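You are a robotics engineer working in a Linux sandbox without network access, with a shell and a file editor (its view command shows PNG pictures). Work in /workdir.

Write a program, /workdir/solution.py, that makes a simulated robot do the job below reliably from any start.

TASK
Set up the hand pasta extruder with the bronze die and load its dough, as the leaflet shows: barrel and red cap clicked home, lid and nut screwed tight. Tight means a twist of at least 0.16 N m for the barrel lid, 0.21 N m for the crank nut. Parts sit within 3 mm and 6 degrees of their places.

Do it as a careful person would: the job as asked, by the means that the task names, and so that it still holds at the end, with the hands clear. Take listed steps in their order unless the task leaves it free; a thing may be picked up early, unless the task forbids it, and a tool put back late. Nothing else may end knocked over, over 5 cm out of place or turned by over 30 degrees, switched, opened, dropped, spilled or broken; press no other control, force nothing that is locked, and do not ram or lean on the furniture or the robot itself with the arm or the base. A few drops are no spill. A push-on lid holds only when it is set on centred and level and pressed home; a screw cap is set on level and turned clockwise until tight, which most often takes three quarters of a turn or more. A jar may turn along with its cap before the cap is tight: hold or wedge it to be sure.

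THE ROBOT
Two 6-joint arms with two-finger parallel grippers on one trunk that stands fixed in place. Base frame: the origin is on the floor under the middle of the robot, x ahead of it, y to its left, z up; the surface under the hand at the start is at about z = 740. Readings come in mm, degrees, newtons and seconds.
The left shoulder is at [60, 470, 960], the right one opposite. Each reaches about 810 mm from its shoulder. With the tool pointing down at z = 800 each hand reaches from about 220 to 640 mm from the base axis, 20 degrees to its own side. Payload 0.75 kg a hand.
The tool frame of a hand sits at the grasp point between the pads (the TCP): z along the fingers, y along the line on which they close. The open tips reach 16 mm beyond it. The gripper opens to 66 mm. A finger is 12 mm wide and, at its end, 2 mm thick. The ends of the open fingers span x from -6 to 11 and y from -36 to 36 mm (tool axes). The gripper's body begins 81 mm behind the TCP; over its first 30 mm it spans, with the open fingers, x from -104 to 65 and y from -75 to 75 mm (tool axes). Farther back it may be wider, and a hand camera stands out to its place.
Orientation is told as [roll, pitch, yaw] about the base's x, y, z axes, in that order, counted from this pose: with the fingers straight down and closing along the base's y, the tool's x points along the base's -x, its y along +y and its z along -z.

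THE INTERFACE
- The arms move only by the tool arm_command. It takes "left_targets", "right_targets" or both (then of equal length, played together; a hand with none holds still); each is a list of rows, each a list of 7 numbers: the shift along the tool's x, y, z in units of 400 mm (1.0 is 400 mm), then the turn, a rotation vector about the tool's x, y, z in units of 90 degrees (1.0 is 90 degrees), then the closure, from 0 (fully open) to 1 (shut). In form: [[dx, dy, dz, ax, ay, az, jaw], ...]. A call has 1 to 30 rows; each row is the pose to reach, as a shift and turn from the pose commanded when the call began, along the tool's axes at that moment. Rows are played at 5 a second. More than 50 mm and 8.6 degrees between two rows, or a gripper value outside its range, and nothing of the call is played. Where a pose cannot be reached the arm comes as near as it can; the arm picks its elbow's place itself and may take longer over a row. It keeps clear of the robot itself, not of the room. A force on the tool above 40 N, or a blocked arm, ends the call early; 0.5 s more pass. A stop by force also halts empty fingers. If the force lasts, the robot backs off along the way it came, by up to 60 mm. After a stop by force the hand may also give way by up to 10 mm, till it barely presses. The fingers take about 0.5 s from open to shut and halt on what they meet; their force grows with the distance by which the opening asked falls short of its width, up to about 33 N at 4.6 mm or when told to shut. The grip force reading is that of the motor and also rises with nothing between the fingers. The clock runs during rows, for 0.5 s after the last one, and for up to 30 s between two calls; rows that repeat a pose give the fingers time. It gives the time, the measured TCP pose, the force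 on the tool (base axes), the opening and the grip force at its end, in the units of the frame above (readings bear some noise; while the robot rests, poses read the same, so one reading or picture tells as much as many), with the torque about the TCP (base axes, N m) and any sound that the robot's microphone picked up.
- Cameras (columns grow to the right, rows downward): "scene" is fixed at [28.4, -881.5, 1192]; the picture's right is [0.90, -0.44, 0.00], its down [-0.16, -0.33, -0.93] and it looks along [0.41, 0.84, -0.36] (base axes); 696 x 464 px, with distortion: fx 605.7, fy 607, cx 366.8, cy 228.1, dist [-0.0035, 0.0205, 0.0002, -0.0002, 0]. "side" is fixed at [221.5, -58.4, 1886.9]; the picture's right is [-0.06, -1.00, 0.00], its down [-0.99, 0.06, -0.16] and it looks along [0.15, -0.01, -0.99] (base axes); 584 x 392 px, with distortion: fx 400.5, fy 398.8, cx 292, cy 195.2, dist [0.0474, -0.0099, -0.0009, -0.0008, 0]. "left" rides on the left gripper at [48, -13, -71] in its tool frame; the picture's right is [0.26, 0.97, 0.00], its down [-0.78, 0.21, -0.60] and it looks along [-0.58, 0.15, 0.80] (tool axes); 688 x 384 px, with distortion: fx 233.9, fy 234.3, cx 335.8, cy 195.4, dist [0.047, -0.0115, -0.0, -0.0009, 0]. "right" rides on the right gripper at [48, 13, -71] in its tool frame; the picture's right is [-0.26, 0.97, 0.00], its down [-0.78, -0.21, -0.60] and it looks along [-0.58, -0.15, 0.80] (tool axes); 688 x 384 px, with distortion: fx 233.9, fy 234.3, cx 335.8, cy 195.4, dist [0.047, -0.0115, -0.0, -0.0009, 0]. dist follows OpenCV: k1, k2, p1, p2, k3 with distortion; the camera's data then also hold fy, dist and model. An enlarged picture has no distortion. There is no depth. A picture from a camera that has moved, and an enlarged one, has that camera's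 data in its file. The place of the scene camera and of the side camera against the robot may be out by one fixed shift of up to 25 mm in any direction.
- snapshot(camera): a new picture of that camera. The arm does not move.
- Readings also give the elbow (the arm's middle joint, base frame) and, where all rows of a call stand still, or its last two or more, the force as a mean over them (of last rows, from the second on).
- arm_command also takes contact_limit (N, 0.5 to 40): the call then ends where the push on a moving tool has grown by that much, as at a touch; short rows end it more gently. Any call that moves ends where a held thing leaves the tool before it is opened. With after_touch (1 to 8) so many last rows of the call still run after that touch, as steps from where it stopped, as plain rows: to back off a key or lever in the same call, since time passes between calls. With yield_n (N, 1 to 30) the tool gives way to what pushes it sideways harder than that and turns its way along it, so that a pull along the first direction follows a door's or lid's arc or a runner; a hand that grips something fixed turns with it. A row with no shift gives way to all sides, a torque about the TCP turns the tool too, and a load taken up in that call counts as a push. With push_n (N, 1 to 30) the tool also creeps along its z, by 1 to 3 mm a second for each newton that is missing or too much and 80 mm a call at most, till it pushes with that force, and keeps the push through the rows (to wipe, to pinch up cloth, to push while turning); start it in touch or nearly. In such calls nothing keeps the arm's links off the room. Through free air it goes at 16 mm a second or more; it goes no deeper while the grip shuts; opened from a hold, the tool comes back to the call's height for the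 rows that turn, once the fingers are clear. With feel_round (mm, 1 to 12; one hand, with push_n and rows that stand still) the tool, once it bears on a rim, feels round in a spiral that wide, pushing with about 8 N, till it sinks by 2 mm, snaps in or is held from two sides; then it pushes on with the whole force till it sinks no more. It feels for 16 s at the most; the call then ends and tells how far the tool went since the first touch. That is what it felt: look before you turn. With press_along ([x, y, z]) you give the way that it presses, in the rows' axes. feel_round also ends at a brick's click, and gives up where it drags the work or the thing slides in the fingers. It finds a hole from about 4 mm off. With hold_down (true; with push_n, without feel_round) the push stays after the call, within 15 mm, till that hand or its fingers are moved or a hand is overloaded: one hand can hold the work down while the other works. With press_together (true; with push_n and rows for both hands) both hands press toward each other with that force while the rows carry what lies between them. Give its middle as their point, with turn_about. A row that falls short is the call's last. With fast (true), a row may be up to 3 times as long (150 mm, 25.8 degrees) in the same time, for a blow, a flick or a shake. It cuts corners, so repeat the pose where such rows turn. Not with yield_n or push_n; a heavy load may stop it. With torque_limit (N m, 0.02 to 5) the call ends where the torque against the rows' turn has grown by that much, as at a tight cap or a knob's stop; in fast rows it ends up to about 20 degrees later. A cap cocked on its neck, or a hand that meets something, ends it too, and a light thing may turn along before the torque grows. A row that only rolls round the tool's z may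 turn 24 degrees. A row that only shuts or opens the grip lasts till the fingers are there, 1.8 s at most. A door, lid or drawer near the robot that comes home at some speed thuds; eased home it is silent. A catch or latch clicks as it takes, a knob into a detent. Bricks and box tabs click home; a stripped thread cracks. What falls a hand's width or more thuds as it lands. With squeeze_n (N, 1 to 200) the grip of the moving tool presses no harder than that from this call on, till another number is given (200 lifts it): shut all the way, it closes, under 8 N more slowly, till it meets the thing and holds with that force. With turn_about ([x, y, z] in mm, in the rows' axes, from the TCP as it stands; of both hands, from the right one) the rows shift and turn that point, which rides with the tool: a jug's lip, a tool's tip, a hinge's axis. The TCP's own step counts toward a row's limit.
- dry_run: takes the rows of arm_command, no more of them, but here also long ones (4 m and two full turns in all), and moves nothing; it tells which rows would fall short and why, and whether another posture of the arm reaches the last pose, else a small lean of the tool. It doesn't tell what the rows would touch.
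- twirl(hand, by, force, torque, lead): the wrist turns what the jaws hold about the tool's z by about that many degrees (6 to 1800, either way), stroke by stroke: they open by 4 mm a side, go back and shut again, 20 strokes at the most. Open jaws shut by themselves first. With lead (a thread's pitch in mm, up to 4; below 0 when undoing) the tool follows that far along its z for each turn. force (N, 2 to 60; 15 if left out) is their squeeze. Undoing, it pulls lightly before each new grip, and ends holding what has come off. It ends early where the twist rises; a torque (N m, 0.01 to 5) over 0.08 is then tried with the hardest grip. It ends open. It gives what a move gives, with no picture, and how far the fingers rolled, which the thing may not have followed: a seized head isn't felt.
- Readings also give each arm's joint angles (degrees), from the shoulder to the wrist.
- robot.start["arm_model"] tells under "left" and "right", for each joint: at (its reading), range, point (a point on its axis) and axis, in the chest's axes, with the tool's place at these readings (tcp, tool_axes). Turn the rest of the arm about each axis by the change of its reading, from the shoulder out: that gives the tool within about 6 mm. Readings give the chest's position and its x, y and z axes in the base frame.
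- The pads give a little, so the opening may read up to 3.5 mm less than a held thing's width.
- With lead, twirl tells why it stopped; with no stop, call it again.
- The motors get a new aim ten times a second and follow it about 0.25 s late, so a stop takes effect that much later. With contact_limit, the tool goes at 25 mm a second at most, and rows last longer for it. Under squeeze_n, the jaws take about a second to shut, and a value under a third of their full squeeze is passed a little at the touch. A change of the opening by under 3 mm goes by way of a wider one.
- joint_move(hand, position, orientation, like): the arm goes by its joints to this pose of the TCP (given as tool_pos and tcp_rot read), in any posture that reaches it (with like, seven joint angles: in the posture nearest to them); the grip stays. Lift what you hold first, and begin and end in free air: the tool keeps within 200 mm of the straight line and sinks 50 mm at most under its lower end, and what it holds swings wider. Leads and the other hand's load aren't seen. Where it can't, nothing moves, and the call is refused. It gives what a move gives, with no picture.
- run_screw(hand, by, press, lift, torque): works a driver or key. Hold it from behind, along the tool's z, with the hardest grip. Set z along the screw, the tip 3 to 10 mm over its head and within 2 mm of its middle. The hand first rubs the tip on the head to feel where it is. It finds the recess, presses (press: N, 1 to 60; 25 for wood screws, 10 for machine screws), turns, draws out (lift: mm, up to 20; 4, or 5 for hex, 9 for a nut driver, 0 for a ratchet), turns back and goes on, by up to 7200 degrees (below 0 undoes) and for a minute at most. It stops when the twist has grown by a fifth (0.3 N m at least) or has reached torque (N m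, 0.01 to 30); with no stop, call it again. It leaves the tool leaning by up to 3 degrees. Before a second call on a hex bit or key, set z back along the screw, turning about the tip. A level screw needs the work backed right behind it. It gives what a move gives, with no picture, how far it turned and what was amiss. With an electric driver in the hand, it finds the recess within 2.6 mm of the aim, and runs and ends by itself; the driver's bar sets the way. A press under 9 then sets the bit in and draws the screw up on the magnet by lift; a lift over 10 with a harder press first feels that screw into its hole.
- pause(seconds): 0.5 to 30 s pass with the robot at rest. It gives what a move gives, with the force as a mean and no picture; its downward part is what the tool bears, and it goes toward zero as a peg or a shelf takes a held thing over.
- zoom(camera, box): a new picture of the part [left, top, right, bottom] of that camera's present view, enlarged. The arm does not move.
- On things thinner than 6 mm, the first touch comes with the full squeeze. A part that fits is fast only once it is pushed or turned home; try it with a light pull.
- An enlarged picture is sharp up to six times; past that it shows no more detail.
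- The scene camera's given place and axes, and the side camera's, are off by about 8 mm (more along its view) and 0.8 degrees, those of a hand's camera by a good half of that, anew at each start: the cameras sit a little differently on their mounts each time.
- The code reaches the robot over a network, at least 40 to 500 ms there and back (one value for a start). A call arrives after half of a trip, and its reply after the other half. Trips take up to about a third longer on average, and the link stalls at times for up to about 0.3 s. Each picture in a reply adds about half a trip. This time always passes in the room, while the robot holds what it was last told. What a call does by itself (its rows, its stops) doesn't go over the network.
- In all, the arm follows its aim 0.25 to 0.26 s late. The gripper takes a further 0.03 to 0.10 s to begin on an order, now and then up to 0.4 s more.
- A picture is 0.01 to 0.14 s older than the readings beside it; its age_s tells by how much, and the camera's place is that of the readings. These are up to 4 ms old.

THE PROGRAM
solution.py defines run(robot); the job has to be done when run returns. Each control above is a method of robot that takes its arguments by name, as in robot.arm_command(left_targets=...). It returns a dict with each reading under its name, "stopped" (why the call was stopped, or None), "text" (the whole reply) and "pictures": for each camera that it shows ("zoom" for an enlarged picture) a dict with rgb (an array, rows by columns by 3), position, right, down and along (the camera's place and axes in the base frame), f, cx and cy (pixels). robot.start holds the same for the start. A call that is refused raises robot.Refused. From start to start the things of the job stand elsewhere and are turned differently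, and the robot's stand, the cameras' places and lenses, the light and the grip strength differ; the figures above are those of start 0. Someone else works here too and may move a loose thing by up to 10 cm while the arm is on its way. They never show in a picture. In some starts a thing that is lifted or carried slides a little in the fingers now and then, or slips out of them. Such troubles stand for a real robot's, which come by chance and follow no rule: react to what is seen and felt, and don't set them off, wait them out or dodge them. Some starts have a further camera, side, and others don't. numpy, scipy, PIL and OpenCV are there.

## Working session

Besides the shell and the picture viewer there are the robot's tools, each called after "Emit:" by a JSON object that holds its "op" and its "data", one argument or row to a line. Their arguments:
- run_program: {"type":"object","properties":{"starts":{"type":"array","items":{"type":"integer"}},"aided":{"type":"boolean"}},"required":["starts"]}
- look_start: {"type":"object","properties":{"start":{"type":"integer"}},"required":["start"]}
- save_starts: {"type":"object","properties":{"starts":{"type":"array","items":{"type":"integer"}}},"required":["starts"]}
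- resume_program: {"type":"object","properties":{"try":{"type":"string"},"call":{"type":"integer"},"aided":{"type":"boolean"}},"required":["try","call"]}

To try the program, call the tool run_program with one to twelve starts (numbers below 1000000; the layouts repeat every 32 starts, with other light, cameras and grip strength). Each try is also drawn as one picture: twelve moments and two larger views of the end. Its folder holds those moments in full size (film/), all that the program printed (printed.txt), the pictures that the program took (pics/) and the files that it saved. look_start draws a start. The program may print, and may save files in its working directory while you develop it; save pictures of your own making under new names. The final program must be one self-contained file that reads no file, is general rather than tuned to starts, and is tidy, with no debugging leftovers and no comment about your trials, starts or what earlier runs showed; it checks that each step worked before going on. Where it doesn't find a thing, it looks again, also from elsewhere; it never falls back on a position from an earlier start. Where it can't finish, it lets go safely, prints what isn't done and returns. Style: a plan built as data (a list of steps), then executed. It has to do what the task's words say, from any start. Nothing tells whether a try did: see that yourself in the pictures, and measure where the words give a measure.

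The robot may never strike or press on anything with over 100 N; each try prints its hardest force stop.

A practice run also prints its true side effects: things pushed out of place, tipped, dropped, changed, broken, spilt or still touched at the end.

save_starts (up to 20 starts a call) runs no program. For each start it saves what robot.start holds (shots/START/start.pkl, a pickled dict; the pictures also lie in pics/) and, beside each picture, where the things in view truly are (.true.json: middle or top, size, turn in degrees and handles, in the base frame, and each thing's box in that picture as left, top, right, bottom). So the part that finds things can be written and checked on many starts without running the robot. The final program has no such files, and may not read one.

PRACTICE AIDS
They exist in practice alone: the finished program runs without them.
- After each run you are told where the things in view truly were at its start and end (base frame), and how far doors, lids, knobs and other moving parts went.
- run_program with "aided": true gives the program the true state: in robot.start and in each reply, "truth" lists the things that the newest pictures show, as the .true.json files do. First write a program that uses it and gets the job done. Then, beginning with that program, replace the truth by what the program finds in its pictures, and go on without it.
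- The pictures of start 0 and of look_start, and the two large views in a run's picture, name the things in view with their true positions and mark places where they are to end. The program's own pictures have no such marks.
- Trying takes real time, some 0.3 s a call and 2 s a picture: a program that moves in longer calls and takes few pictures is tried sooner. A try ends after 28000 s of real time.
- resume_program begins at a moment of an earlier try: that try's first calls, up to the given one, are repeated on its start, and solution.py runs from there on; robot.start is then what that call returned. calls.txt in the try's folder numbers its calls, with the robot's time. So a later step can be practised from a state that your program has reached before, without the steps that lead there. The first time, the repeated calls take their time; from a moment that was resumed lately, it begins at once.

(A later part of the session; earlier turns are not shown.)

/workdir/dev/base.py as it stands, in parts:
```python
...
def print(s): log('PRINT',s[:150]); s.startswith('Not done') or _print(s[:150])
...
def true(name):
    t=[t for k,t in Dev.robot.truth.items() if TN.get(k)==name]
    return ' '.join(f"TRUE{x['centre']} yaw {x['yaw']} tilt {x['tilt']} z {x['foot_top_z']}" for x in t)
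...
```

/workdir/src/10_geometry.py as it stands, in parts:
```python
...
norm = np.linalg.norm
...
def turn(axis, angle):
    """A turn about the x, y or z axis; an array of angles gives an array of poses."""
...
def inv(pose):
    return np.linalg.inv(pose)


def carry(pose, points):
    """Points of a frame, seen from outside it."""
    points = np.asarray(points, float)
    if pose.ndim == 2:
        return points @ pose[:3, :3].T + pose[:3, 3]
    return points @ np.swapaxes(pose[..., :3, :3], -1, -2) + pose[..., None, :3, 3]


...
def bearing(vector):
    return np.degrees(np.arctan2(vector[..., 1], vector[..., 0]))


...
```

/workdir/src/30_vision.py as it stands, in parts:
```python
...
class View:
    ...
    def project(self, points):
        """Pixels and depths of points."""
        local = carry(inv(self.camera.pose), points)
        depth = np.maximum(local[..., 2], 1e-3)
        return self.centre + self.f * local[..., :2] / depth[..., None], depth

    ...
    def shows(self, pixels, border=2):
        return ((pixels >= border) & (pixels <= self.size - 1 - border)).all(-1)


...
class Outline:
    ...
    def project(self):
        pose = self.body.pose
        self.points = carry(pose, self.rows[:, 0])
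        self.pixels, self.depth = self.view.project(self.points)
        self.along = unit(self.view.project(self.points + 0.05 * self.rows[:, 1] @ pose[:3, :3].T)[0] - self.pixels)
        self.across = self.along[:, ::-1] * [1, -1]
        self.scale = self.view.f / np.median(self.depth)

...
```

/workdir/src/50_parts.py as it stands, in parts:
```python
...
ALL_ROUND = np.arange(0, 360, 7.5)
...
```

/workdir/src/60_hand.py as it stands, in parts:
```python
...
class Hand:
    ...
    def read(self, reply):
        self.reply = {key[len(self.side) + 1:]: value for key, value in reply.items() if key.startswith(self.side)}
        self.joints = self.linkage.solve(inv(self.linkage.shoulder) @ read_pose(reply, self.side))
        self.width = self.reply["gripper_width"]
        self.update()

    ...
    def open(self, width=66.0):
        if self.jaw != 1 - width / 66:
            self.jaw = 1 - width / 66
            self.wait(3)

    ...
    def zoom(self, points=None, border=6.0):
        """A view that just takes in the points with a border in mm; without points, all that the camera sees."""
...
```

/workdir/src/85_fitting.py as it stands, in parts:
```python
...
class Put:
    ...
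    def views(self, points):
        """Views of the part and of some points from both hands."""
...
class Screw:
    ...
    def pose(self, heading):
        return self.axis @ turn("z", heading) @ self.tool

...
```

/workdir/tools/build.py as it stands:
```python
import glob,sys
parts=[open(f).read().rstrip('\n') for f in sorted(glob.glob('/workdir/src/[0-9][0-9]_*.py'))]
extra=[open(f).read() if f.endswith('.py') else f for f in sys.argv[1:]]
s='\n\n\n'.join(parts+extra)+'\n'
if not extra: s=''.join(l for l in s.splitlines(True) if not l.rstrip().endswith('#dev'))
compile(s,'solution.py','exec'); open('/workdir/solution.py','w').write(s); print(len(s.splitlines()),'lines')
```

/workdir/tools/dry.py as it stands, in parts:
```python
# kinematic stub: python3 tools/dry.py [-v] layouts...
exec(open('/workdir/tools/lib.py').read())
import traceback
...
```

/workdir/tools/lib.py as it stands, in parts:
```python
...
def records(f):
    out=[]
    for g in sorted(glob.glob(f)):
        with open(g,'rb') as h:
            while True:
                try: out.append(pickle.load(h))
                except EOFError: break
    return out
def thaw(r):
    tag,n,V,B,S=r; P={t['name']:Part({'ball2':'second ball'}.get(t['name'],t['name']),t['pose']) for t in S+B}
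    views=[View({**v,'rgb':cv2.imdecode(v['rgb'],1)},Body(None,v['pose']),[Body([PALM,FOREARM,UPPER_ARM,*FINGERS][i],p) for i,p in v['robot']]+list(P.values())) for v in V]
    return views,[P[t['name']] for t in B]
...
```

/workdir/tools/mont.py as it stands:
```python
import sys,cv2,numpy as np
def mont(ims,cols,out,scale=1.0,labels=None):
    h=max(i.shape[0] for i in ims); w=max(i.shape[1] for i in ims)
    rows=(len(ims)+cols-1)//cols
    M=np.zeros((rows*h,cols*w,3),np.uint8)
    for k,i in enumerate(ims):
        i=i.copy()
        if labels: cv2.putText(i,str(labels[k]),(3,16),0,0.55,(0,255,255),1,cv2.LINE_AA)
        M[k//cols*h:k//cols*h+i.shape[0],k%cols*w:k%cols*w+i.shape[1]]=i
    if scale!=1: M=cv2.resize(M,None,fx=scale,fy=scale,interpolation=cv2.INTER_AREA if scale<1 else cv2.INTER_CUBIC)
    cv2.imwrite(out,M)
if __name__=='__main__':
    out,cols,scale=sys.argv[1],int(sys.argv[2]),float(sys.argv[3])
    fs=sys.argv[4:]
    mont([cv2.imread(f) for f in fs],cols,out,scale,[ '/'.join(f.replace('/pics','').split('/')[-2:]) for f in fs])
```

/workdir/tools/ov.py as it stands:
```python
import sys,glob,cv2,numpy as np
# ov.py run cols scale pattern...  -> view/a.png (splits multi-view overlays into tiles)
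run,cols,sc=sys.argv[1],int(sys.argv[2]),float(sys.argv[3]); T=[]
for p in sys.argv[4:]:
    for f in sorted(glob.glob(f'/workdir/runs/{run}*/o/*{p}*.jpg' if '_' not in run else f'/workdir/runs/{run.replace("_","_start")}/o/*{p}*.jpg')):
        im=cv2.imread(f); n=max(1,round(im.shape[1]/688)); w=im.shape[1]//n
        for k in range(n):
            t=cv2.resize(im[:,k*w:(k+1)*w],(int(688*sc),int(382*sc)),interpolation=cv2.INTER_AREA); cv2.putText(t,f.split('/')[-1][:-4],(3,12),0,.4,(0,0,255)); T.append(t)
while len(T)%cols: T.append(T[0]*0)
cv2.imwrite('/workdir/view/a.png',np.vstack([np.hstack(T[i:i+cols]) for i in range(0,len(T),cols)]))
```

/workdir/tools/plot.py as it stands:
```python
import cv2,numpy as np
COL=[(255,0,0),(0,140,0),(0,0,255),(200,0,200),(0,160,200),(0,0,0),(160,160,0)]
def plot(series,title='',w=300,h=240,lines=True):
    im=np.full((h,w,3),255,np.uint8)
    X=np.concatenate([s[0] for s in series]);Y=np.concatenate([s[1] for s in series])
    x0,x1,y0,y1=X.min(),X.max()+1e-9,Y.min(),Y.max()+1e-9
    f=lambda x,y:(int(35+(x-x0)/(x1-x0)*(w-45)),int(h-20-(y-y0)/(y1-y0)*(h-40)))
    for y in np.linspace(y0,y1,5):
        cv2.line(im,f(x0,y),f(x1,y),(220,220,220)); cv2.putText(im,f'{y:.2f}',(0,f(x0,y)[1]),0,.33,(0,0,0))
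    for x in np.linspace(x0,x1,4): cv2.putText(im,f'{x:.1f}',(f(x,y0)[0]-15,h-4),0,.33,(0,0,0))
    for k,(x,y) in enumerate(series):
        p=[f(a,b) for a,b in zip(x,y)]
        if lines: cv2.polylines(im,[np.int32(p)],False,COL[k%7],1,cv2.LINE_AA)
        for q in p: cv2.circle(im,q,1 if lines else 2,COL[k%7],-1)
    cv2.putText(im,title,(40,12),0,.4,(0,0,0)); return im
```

View /workdir/view/a.png

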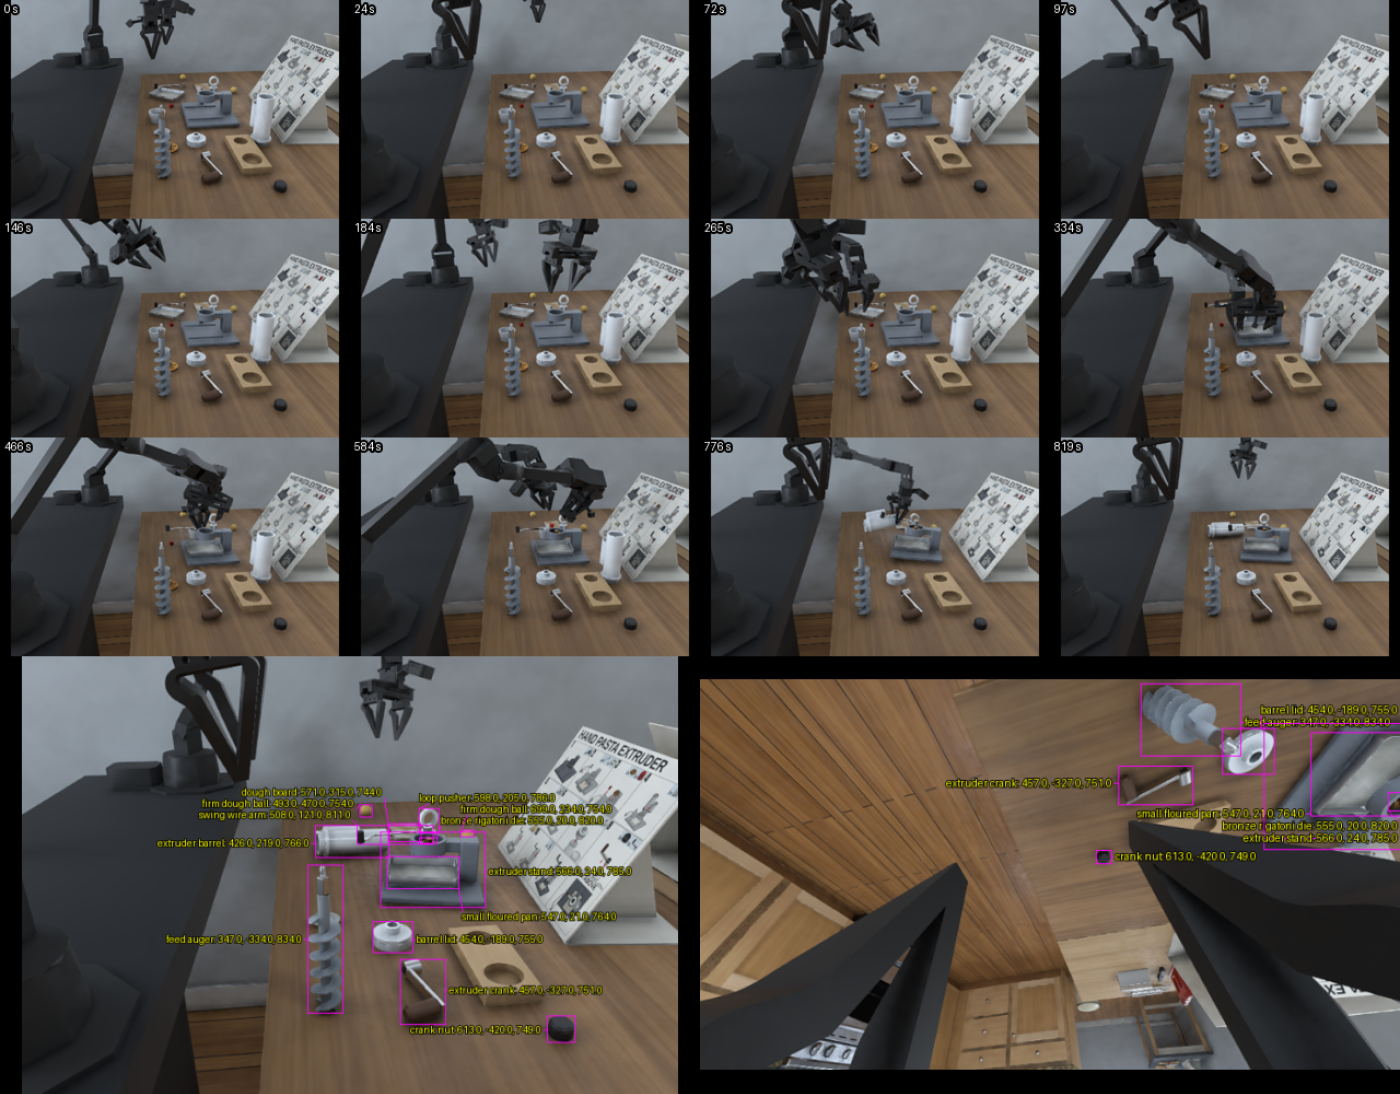

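```bash
cd /workdir && rm -f view/a.png; ls runs/043_start0/o | grep -i "ball\|pusher\|crank" | tr '\n' ' '; ls runs/043_start2/o | grep pan | tr '\n' ' '; python3 tools/ov.py 043_0 3 .66 0335 0468 0814 0838 0849 0920; tools/st 043_0 pusher | head -60
```

```text
0080_sightfirstball.jpg 0082_sightsecondball.jpg 0098_sightpusher.jpg 0104_sightcrank.jpg 0415_sightcrank.jpg 0420_sightcrank.jpg 0426_sightcrank.jpg 0442_sightcrank.jpg 0444_sightcrank.jpg 0449_sightcrank.jpg 0453_sightcrank.jpg 0457_mcrank.jpg 0461_mcrank.jpg 0468_mcrank.jpg 0473_sightcrank.jpg 0795_sightfirstball.jpg 0800_sightfirstball.jpg 0805_sightfirstball.jpg 0807_mfirstball.jpg 0814_mfirstball.jpg 0817_sightsecondball.jpg 0824_sightsecondball.jpg 0830_sightsecondball.jpg 0832_msecondball.jpg 0838_msecondball.jpg 0842_sightpusher.jpg 0849_sightpusher.jpg 0853_sightpusher.jpg 0861_sightpusher.jpg 0874_sightpusher.jpg 0876_sightpusher.jpg 0883_sightpusher.jpg 0888_sightpusher.jpg 0896_sightpusher.jpg 0901_sightpusher.jpg 0905_sightpusher.jpg 0909_mpusher.jpg 0913_mpusher.jpg 0920_mpusher.jpg 0925_sightpusher.jpg 0927_sightpusher.jpg 0932_sightpusher.jpg 0934_sightpusher.jpg 0938_mpusher.jpg 0942_mpusher.jpg 0949_mpusher.jpg 0953_sightpusher.jpg 0958_sightpusher.jpg 0960_sightpusher.jpg 0964_mpusher.jpg 0968_mpusher.jpg 0975_mpusher.jpg 0076_sightpan.jpg 0108_sightpan.jpg 0113_sightpan.jpg 0116_sightpan.jpg 0120_mpan.jpg 0121_mpan.jpg 0121_sightpan.jpg 0127_mpan.jpg  838 1790.4 116.1 STEP put the pusher on the dough
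fetch pusher 5.27
sight pusher [-0.2 -0.5 -1.6 0.2 -0.4 0 ] 0.87 1
take pusher left tilt 60.00 moved [-0.9 -0.8 -1.7 0.2 -0.4 0 ]
close in [-1.6 1.1 -4.6]
close in [-0.1 1.1 -1.8]
sight pusher [0.1 -0.4 -0.9 -0.1 1.7 0.8] 0.34 1
sight pusher [34.6 -2.7 7.3 -2.2 -26.9 0.8] 0.58 15
 850 1818.5 117.5 TROUBLE the pusher has slipped @ __call__>offer>fetch>take>check_hold left w11.1 [450, 318, 839] yaw 86 tilt 1 z [792, 885]
sight pusher [-2.5 0.6 -0.6 0.7 3.6 0.6] 0.33 1
sight pusher [34.4 -2.6 7.8 -2.1 -27 0.5] 0.69 15
set down [2.6 -1.8 2 -0.2 -0.3 -0.1]
fetch pusher 6.62
sight pusher [-0.3 0.5 0 0 -0.1 -3 ] 0.30 1
guess pusher [471.1 358.9 740 ] 0.36 [474.1 358.9 756 ] 90.00
check pusher 0.00 0.80
sight pusher [1.6 -1 -1.4 -5.9 0.1 -0.2] 0.83 1
fetch pusher inf
stopover 8.83 (array([388.3, -180 ]), np.float64(135.0))
sight pusher [-0.3 1.5 2.8 -0.1 0.8 -0.2] 0.81 1
take pusher left tilt 65.00 moved [-0.2 1.2 1.7 -0.1 0.8 -0.2]
close in [0.2 2.1 -2.4]
close in [-0.9 0.6 -1.2]
sight pusher [-0.3 0.3 0.3 -0.5 0.4 0.1] 0.86 1
sight pusher [4.3 -3.5 -0.7 -2.6 -3.1 -0.3] 0.80 1
set down [1 -0.9 1 0 -0.2 -0.2]
fetch pusher 2.41
sight pusher [1.9 -1.5 1.5 0.3 -0.6 0.5] 0.76 1
take pusher right tilt 30.00 moved [0.9 -2.1 1.5 0.3 -0.6 0.5]
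close in [-1.4 -0.4 -0.4]
sight pusher [-0.5 0.8 0.8 0.4 -0.5 -0.2] 0.70 1
sight pusher [0 1.2 -0.5 0.3 -0.2 0.2] 0.70 15
sight pusher [0.4 -0.4 -0.2 0 0.2 -0.4] 0.77 1
measure pusher [-0.6 -0.1 -0.4 0.2 0.6 0.6] sup 0.77 lean 2.2
peck 44 31.00 [-0.1 1.6 0 -0.2 0.1 0.2] offset [0 0 0.]
measure pusher [0.4 0.2 -1 0.1 0.2 -0.6] sup 0.81 lean 2.3
peck 16 4.93 [-0.4 -0.6 0 -0.2 0 -0.2] offset [0 -0.8 0 ]
down [0 1 0.6 0.2 -0.1 -0.2]
measure pusher [-1.1 -1.8 1 -0.8 -0.4 4.5] sup 0.46 lean 2.3
VERIFY pusher [-1 -1.7 1 -0.8 -0.2 4.5] 2.57 0.46 pusher[462, -62, 954] y-91 t9
 921 2003.2 150.8 TROUBLE the pusher is not on its seat @ __call__>verify
sight pusher [0.6 1.2 -0.1 2 -7.6 -3.8] 0.80 5
fetch pusher 1.69
sight pusher [0.2 -0.4 -0.3 -0.1 0 0.1] 0.86 1
take pusher right tilt 30.00 moved [0.1 -0.3 -0.3 -0.1 0 0.1]
close in [-0.1 -0.6 0.7]
sight pusher [0.8 -0.9 0.3 -0.6 -0.2 -0.7] 0.84 1
sight pusher [0.1 0 0.2 0 -0.3 -0.2] 0.87 1
measure pusher [0.5 -0.3 0 0 0 0.6] sup 0.76 lean 2.3
peck 44 34.19 [0.3 -1 0 -0.1 -0.1 -0.1] offset [0 0 0.]
measure pusher [-0.3 0.3 -0.5 0.1 0.5 -0.4] sup 0.80 lean 2.3
peck 16 6.29 [-0.6 0.4 0 -0.1 -0.2 0 ] offset [-0.2 0.5 0 ]
down [-0.7 -0.2 1 0 0 -0.3]
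measure pusher [-0.8 0.2 -1.2 0.7 -1.8 0.7] sup 0.80 lean 2.3
VERIFY pusher [-0.8 0.3 -1.1 0.6 -1.7 0.6] 2.56 0.80 pusher[465, -60, 954] y-92 t3
 950 2053.2 157 TROUBLE the pusher is not on its seat @ __call__>verify
fetch pusher 1.52
sight pusher [-0.9 0.3 1.4 -0.1 -0.4 -1 ] 0.84 1
take pusher right tilt 30.00 moved [-1.5 0.6 1.4 -0.1 -0.4 -1 ]
close in [0.4 0.3 1.6]
```

View /workdir/view/a.png

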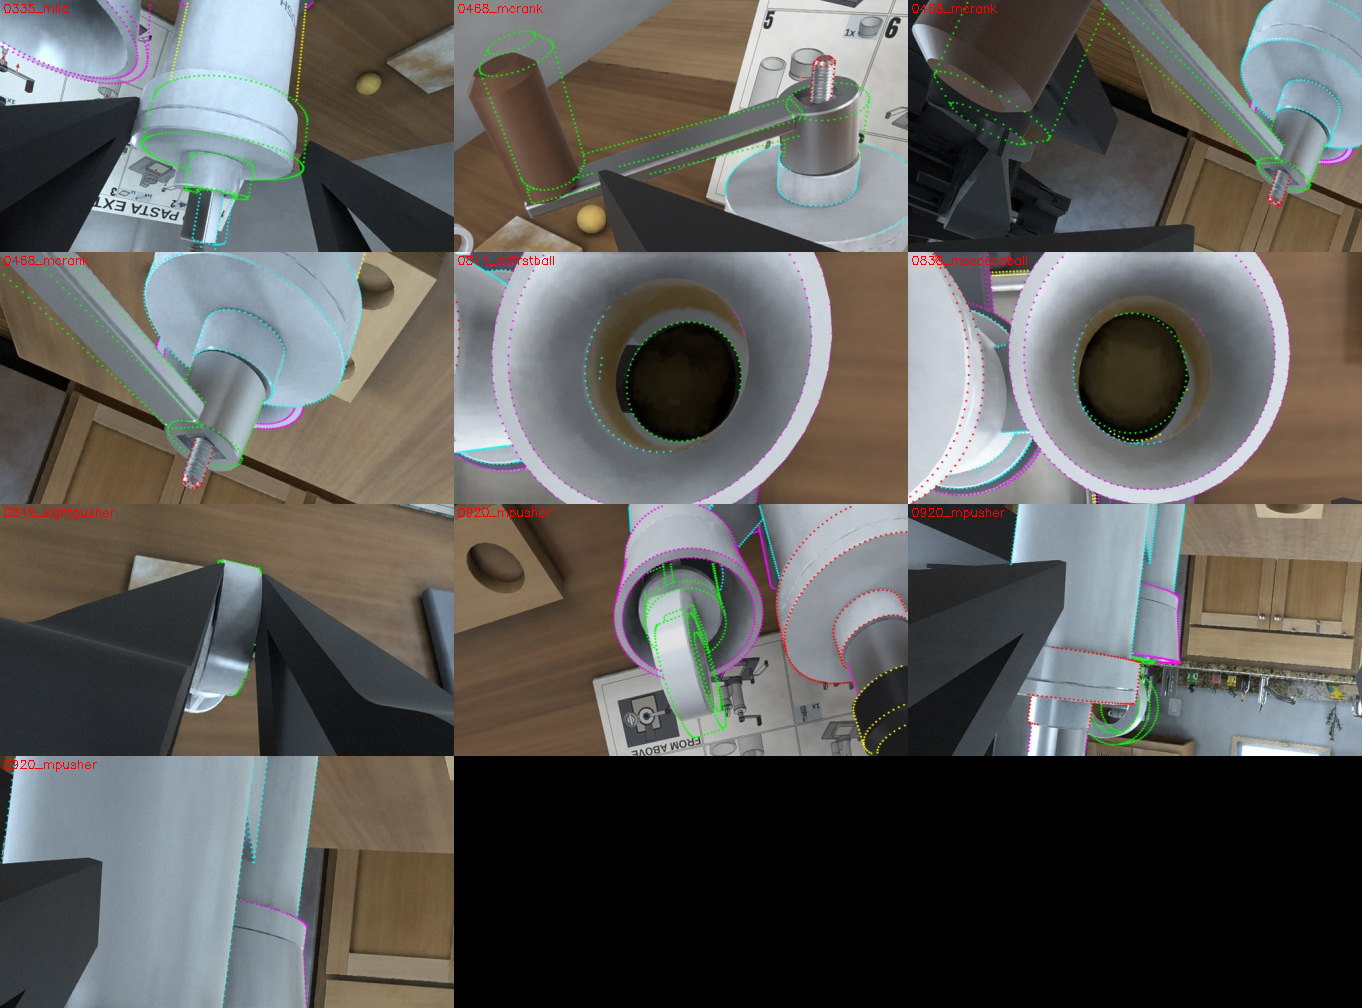

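```bash
cd /workdir && grep -n "barrel" runs/043_start4/log.txt | sed -n 4,14p | cut -c1-100; grep "set down" runs/043_start4/log.txt | cut -c1-80; sed -n 262,274p runs/043_start4/calls.txt | cut -c1-150; sed -n 75,202p src/30_vision.py
```

```text
147: 250  584.4  57.4 STEP click the barrel into the ring
148: 250  584.4  58.3 fetch barrel inf
150: 252  593.1  60.5   sight barrel [-0.6  0.6  1.6  0.   0.1 -0.8] 0.88 1
151: 252  593.1  60.5 take barrel right tilt 60.00 moved [-0.3  0.5  1.6  0.   0.1 -0.8]
153: 256  602.9  60.5   sight barrel [-0.9 -1.7 -0.7 -0.6  0.4 -0. ] 0.98 1
154: 260  618.9  61.0   sight barrel [-0.9 -0.6 -0.3 -0.2  0.3  0. ] 0.96 1
156: 264  630.2  61.4 fetch barrel 1.78
157: 269  647.7  61.5   sight barrel [ 0.6 -0.6  3.9  0.2 -0.2 -0.1] 0.30 1
158: 279  671.5  66.7   guess barrel [463.9 185.  740. ] 0.33 [457.9 191.  765.8] 92.70
159: 279  671.5  66.8   check barrel 0.02 0.92
160: 281  682.0  67.0   sight barrel [ 0.  -0.1  1.1  0.4  0.2  0.1] 0.81 1
 116  286.0  43.9   set down [0.3 0.6 0.7 0.  0.1 0.1]
 262  625.0  61.0   set down [ 0.4 -0.6 -0.2 -0.2 -0.3  0.1]
 295  715.0  69.3   set down [-2.1  1.5  1.1  0.3  0.7 -0.2]
262 625.0 s arm_command
263 626.7 s arm_command
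264 630.2 s arm_command
265 637.5 s arm_command
266 640.6 s arm_command
267 645.9 s arm_command
268 647.7 s arm_command
269 648.0 s zoom
270 652.1 s arm_command
271 652.5 s zoom
272 658.2 s arm_command
273 658.6 s zoom
274 662.7 s arm_command
        return ((pixels >= border) & (pixels <= self.size - 1 - border)).all(-1)


def screened(points, eye, screens):
    """Which points lie behind one of the screens, as seen from the eye."""
    hidden = np.zeros(len(points), bool)
    rays = unit(points - eye)
    for screen in screens:
        away = screen.middle - eye
        near = ~hidden & (away @ away - (rays @ away) ** 2 < (screen.shape.radius + 2) ** 2)
        if near.any():
            back = inv(screen.pose)
            hidden[near] = screen.shape.hidden(carry(back, points[near]), carry(back, eye), 0.4)
    return hidden


def sample(image, pixels):
    """An image's values at an (n, m, 2) array of pixels."""
    return cv2.remap(image, pixels.astype(np.float32), None, cv2.INTER_LINEAR, borderMode=cv2.BORDER_REPLICATE)


class Outline:
    """The edges of one body that one view should show."""

    def __init__(self, view, body, most=260):
        self.view, self.body = view, body
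        eye = carry(inv(body.pose), view.eye)
        rows = body.shape.edges(eye)
        rows = rows[norm(np.cross(rows[:, 1], unit(eye - rows[:, 0])), axis=1) > 0.2]
        total = len(rows)
        rows = rows[view.shows(view.project(carry(body.pose, rows[:, 0]))[0])]
        share = len(rows) / max(total, 1)
        rows = rows[np.linspace(0, len(rows) - 1, min(len(rows), most)).astype(int)]
        rows = rows[~body.shape.hidden(rows[:, 0], eye, -0.15)]
        others = [screen for screen in view.screens if screen is not body]
        self.rows = rows[~screened(carry(body.pose, rows[:, 0]), view.eye, others)]
        self.share = share * len(self.rows) / max(len(rows), 1)

    def project(self):
        pose = self.body.pose
        self.points = carry(pose, self.rows[:, 0])
        self.pixels, self.depth = self.view.project(self.points)
        self.along = unit(self.view.project(self.points + 0.05 * self.rows[:, 1] @ pose[:3, :3].T)[0] - self.pixels)
        self.across = self.along[:, ::-1] * [1, -1]
        self.scale = self.view.f / np.median(self.depth)

    def search(self, reach):
        """Looks across each edge, up to `reach` mm away, for steps in the picture."""
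        self.project()
        span = max(reach * self.scale, 2.5)
        stride = max(span / 16, 0.5)
        blur = 0.8 if stride < 1.2 else 1.6 if stride < 2.5 else 3.0
        offsets = np.arange(-np.ceil(span / stride) - 2, np.ceil(span / stride) + 3) * stride
        grid = self.pixels[:, None] + offsets[:, None] * self.across[:, None]
        tones = sum(sample(self.view.tones(blur), grid + 1.5 * blur * k * self.along[:, None]) for k in (-1, 0, 1))
        slope = norm(tones[:, 2:] - tones[:, :-2], axis=2) * blur / (6 * stride)
        before, here, after = slope[:, :-2], slope[:, 1:-1], slope[:, 2:]
        peak = (here >= before) & (here > after)
        fraction = 0.5 * (before - after) / np.minimum(before - 2 * here + after, -1e-9)
        self.found = (offsets[2:-2] + stride * fraction * peak) + (self.pixels * self.across).sum(1)[:, None]
        self.strength = peak * here ** 2 / (here ** 2 + 0.025 ** 2) * np.sqrt(here / (here.max(1, keepdims=True) + 1e-9))
        self.normal = self.across

    def misfit(self, spread):
        """For each edge point: how far off the picture's edge lies, in pixels, and how much that counts."""
        self.project()
        off = self.found - (self.pixels * self.normal).sum(1)[:, None]
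        weights = self.strength * np.exp(-0.5 * (off / max(spread * self.scale, 0.8)) ** 2)
        total = weights.sum(1)
        return (weights * off).sum(1) / (total + 1e-9), total / (total + 0.15)

    def slopes(self, about):
        """How the edges move across themselves in the picture as the body is nudged about a point."""
        axes = self.view.camera.pose[:3, :3]
        inward = -((self.pixels - self.view.centre) * self.normal).sum(1)
        push = np.c_[self.view.f * self.normal, inward] / self.depth[:, None] @ axes.T
        return np.c_[push, np.radians(np.cross(self.points - about, push))]

    def support(self, spread=0.4):
        """The share of the edges that the picture confirms."""
        if len(self.rows) < 4:
            return 0.0
        self.search(3 * spread)
        off = self.found - (self.pixels * self.normal).sum(1)[:, None]
        return float((self.strength * (np.abs(off) < max(1.5 * spread * self.scale, 1.2))).max(1).mean())


def loose(across, up=None, tip=0.01, spin=0.01):
    """The covariance of a pose that may be off by so many mm and degrees."""
    return np.diag(np.square([across, across, across if up is None else up, tip, tip, spin], dtype=float))


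def fit(pairs, free, reaches=(6, 3, 1.5, 0.8), most=260):
    """Moves the free bodies until their models' edges lie on those in the pictures.

    `pairs` lists (view, body); `free` maps each body or camera that may move to the covariance of
    its present pose. Returns the covariance of each new pose.
    """
    bodies = list(free)
    slots = {body: slice(6 * k, 6 * k + 6) for k, body in enumerate(bodies)}
    starts = {body: body.local for body in bodies}
    prior = np.zeros((6 * len(bodies),) * 2)
    for body in bodies:
        prior[slots[body], slots[body]] = inv(free[body])
    matrix = prior
    for reach in reaches:
        outlines = [line for line in (Outline(view, body, most) for view, body in pairs) if len(line.rows) > 3]
        for line in outlines:
            line.search(reach)
        for spread in reach * np.array([0.55, 0.45, 0.35, 0.25]):
            matrix = prior.copy()
            pull = prior @ np.concatenate([gap(b.pose, b.pose @ inv(b.local) @ starts[b]) for b in bodies])
            for line in outlines:
                off, weight = line.misfit(spread)
                rows = np.zeros((len(off), len(prior)))
                for sign, chain in ((1, line.body.chain()), (-1, line.view.camera.chain())):
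                    for body in chain:
                        if body in slots:
                            rows[:, slots[body]] += sign * line.slopes(body.pose[:3, 3])
                noise = np.hypot(0.4, max(0.12, 0.5 * spread) * line.scale)
                weight = weight * min(1, 40 / len(off)) / noise ** 2
                matrix += rows.T @ (rows * weight[:, None])
                pull += rows.T @ (off * weight)
            step = np.linalg.solve(matrix, pull)
            for body in bodies:
                body.pose = nudged(body.pose, step[slots[body]])
    spread = inv(matrix)
    return {body: spread[slots[body], slots[body]] for body in bodies}
```

```bash
cd /workdir && cat > dev/peek.py <<'EOF'
def experiment(robot):
    for c in('scene','right','left'): cv2.imwrite(c+'.jpg',robot.zoom(camera=c,box=[0,0,688,384])['pictures']['zoom']['rgb'][:,:,::-1])
    print(true('barrel'))
EOF
python3 tools/build.py dev/base.py dev/peek.py
```

```text
2495 lines
```

Emit:
{"op": "resume_program", "data": {
  "try": "043_start4",
  "call": 264,
  "aided": true
}}

```text
start 4: the program ran to its end; ended at 632 s after 3 calls; force stops 0; side effects: none; picture: runs/044_start4/film.png
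truly, at the start (base frame, mm): small floured pan middle [393.0, 225.0, 750.0], turned -123.0 degrees; swing wire arm middle [416.0, 354.0, 751.0], turned 180.0 degrees; bronze rigatoni die middle [372.0, -216.0, 751.0], turned 11.0 degrees; hopper funnel middle [343.0, -16.0, 758.0], turned 25.0 degrees; feed auger middle [347.0, -334.0, 834.0], turned -139.0 degrees; extruder crank middle [457.0, -327.0, 751.0], turned -73.0 degrees; firm dough ball middle [699.0, 234.0, 754.0], turned -99.0 degrees; firm dough ball middle [493.0, 470.0, 754.0], turned 7.0 degrees; loop pusher middle [595.0, 202.0, 786.0], turned -82.0 degrees; post cap middle [402.0, 99.0, 748.0], turned 117.0 degrees; extruder barrel middle [654.0, -181.0, 815.0], turned 82.0 degrees; barrel lid middle [454.0, -189.0, 755.0], turned -74.0 degrees; crank nut middle [613.0, -420.0, 749.0], turned -91.0 degrees; steel spaghetti die middle [356.0, -115.0, 751.0], turned -90.0 degrees; dough board middle [571.0, 315.0, 744.0], turned -90.0 degrees; extruder stand middle [531.0, 6.0, 785.0], turned -90.0 degrees
truly, at the end (base frame, mm): small floured pan middle [513.0, -2.0, 764.0], turned 90.0 degrees; swing wire arm middle [459.0, 116.0, 801.0], turned 166.0 degrees; bronze rigatoni die middle [521.0, -1.0, 820.0], turned 51.0 degrees; hopper funnel middle [581.0, 163.0, 758.0], turned 51.0 degrees; feed auger middle [347.0, -334.0, 834.0], turned -139.0 degrees; extruder crank middle [457.0, -327.0, 751.0], turned -73.0 degrees; firm dough ball middle [699.0, 234.0, 754.0], turned -99.0 degrees; firm dough ball middle [493.0, 470.0, 754.0], turned 7.0 degrees; loop pusher middle [597.0, 202.0, 786.0], turned -75.0 degrees; post cap middle [521.0, 88.0, 821.0], turned 57.0 degrees; extruder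 barrel middle [455.0, 193.0, 766.0], turned 65.0 degrees; barrel lid middle [454.0, -189.0, 755.0], turned -74.0 degrees; crank nut middle [613.0, -420.0, 749.0], turned -91.0 degrees; extruder stand middle [531.0, 6.0, 785.0], turned -90.0 degrees; steel spaghetti die middle [356.0, -115.0, 751.0], turned -90.0 degrees; dough board middle [571.0, 315.0, 744.0], turned -90.0 degrees
TRUE[455.0, 193.0, 766.0] yaw 65.0 tilt 93 z [726.0, 806.0]
```

Emit:
{"op": "resume_program", "data": {
  "try": "043_start4",
  "call": 263,
  "aided": true
}}

```text
start 4: the program ran to its end; ended at 629 s after 3 calls; force stops 0; side effects: none; picture: runs/045_start4/film.png
truly, at the start (base frame, mm): small floured pan middle [393.0, 225.0, 750.0], turned -123.0 degrees; swing wire arm middle [416.0, 354.0, 751.0], turned 180.0 degrees; bronze rigatoni die middle [372.0, -216.0, 751.0], turned 11.0 degrees; hopper funnel middle [343.0, -16.0, 758.0], turned 25.0 degrees; feed auger middle [347.0, -334.0, 834.0], turned -139.0 degrees; extruder crank middle [457.0, -327.0, 751.0], turned -73.0 degrees; firm dough ball middle [699.0, 234.0, 754.0], turned -99.0 degrees; firm dough ball middle [493.0, 470.0, 754.0], turned 7.0 degrees; loop pusher middle [595.0, 202.0, 786.0], turned -82.0 degrees; post cap middle [402.0, 99.0, 748.0], turned 117.0 degrees; extruder barrel middle [654.0, -181.0, 815.0], turned 82.0 degrees; barrel lid middle [454.0, -189.0, 755.0], turned -74.0 degrees; crank nut middle [613.0, -420.0, 749.0], turned -91.0 degrees; steel spaghetti die middle [356.0, -115.0, 751.0], turned -90.0 degrees; dough board middle [571.0, 315.0, 744.0], turned -90.0 degrees; extruder stand middle [531.0, 6.0, 785.0], turned -90.0 degrees
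truly, at the end (base frame, mm): small floured pan middle [513.0, -2.0, 764.0], turned 90.0 degrees; swing wire arm middle [459.0, 116.0, 801.0], turned 166.0 degrees; bronze rigatoni die middle [521.0, -1.0, 820.0], turned 51.0 degrees; hopper funnel middle [581.0, 163.0, 758.0], turned 51.0 degrees; feed auger middle [347.0, -334.0, 834.0], turned -139.0 degrees; extruder crank middle [457.0, -327.0, 751.0], turned -73.0 degrees; firm dough ball middle [699.0, 234.0, 754.0], turned -99.0 degrees; firm dough ball middle [493.0, 470.0, 754.0], turned 7.0 degrees; loop pusher middle [597.0, 202.0, 786.0], turned -75.0 degrees; post cap middle [521.0, 88.0, 821.0], turned 57.0 degrees; extruder barrel middle [455.0, 193.0, 766.0], turned 65.0 degrees; barrel lid middle [454.0, -189.0, 755.0], turned -74.0 degrees; crank nut middle [613.0, -420.0, 749.0], turned -91.0 degrees; dough board middle [571.0, 315.0, 744.0], turned -90.0 degrees; extruder stand middle [531.0, 6.0, 785.0], turned -90.0 degrees; steel spaghetti die middle [356.0, -115.0, 751.0], turned -90.0 degrees
TRUE[455.0, 193.0, 766.0] yaw 65.0 tilt 93 z [726.0, 806.0]
```

```bash
cd /workdir && python3 -c "
import cv2,numpy as np
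T=[cv2.resize(cv2.imread(f'runs/{r}_start4/{c}.jpg'),(640,360)) for r in('045','044') for c in('scene','right')]
cv2.imwrite('view/a.png',np.vstack([np.hstack(T[:2]),np.hstack(T[2:])]))"
```

```text
(no output)
```

View /workdir/view/a.png

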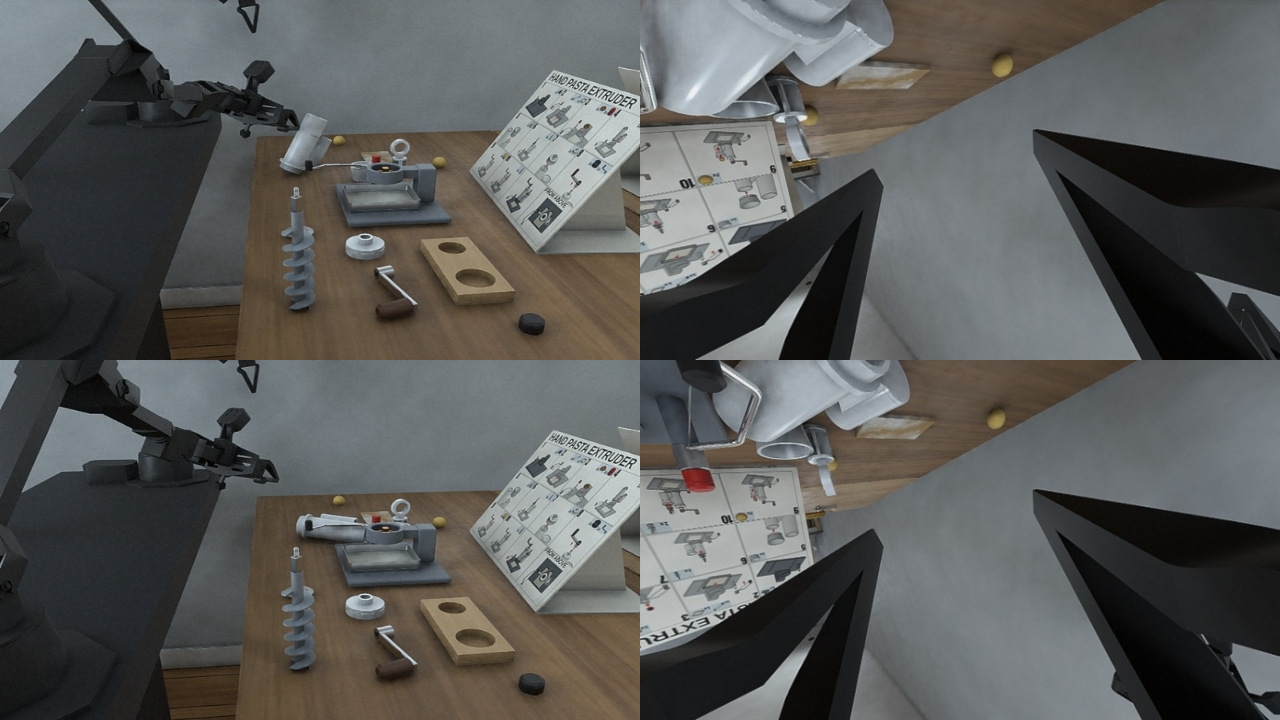

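```bash
cd /workdir && export OMP_NUM_THREADS=1 OPENBLAS_NUM_THREADS=1; cat > /tmp/k1.py <<'EOF'
exec(open('/workdir/tools/lib.py').read())
T=[]
def crop(v,pts,tag):
    p=v.project(pts)[0]; c=(p.min(0)+p.max(0))/2; r=np.ptp(p,axis=0).max()/2*1.1; s=270/(2*r)
    if v.shows(p).mean()<.8: return
    im=cv2.warpAffine(v.rgb[:,:,::-1].copy(),np.array([[s,0,135-s*c[0]],[0,s,135-s*c[1]]]),(270,270),flags=cv2.INTER_CUBIC); cv2.putText(im,tag,(3,12),0,.4,(0,0,255)); T.append(im)
for r in records('/workdir/runs/043_*/views.pkl'):
    if r[0] in('mbarrel','sightbarrel','mdie'):
        V,B=thaw(r); b=B[0]; v=V[-1]
        if r[0]=='mdie': v=V[0]
        ring=carry(b.pose@turn('z',ALL_ROUND),[(36,0,0),(36,0,25)]).reshape(-1,3)
        e=carry(inv(b.pose),v.eye)
        if r[0]!='sightbarrel' or e[2]<1.3*norm(e[:2]): crop(v,ring,f'{r[0]} {r[1]} az{bearing(e):.0f}')
T=T[:20]; T+=[T[0]*0]*(-len(T)%5)
cv2.imwrite('/workdir/view/a.png',np.vstack([np.hstack(T[i:i+5]) for i in range(0,len(T),5)]))
EOF
python3 /tmp/k1.py
```

```text
(no output)
```

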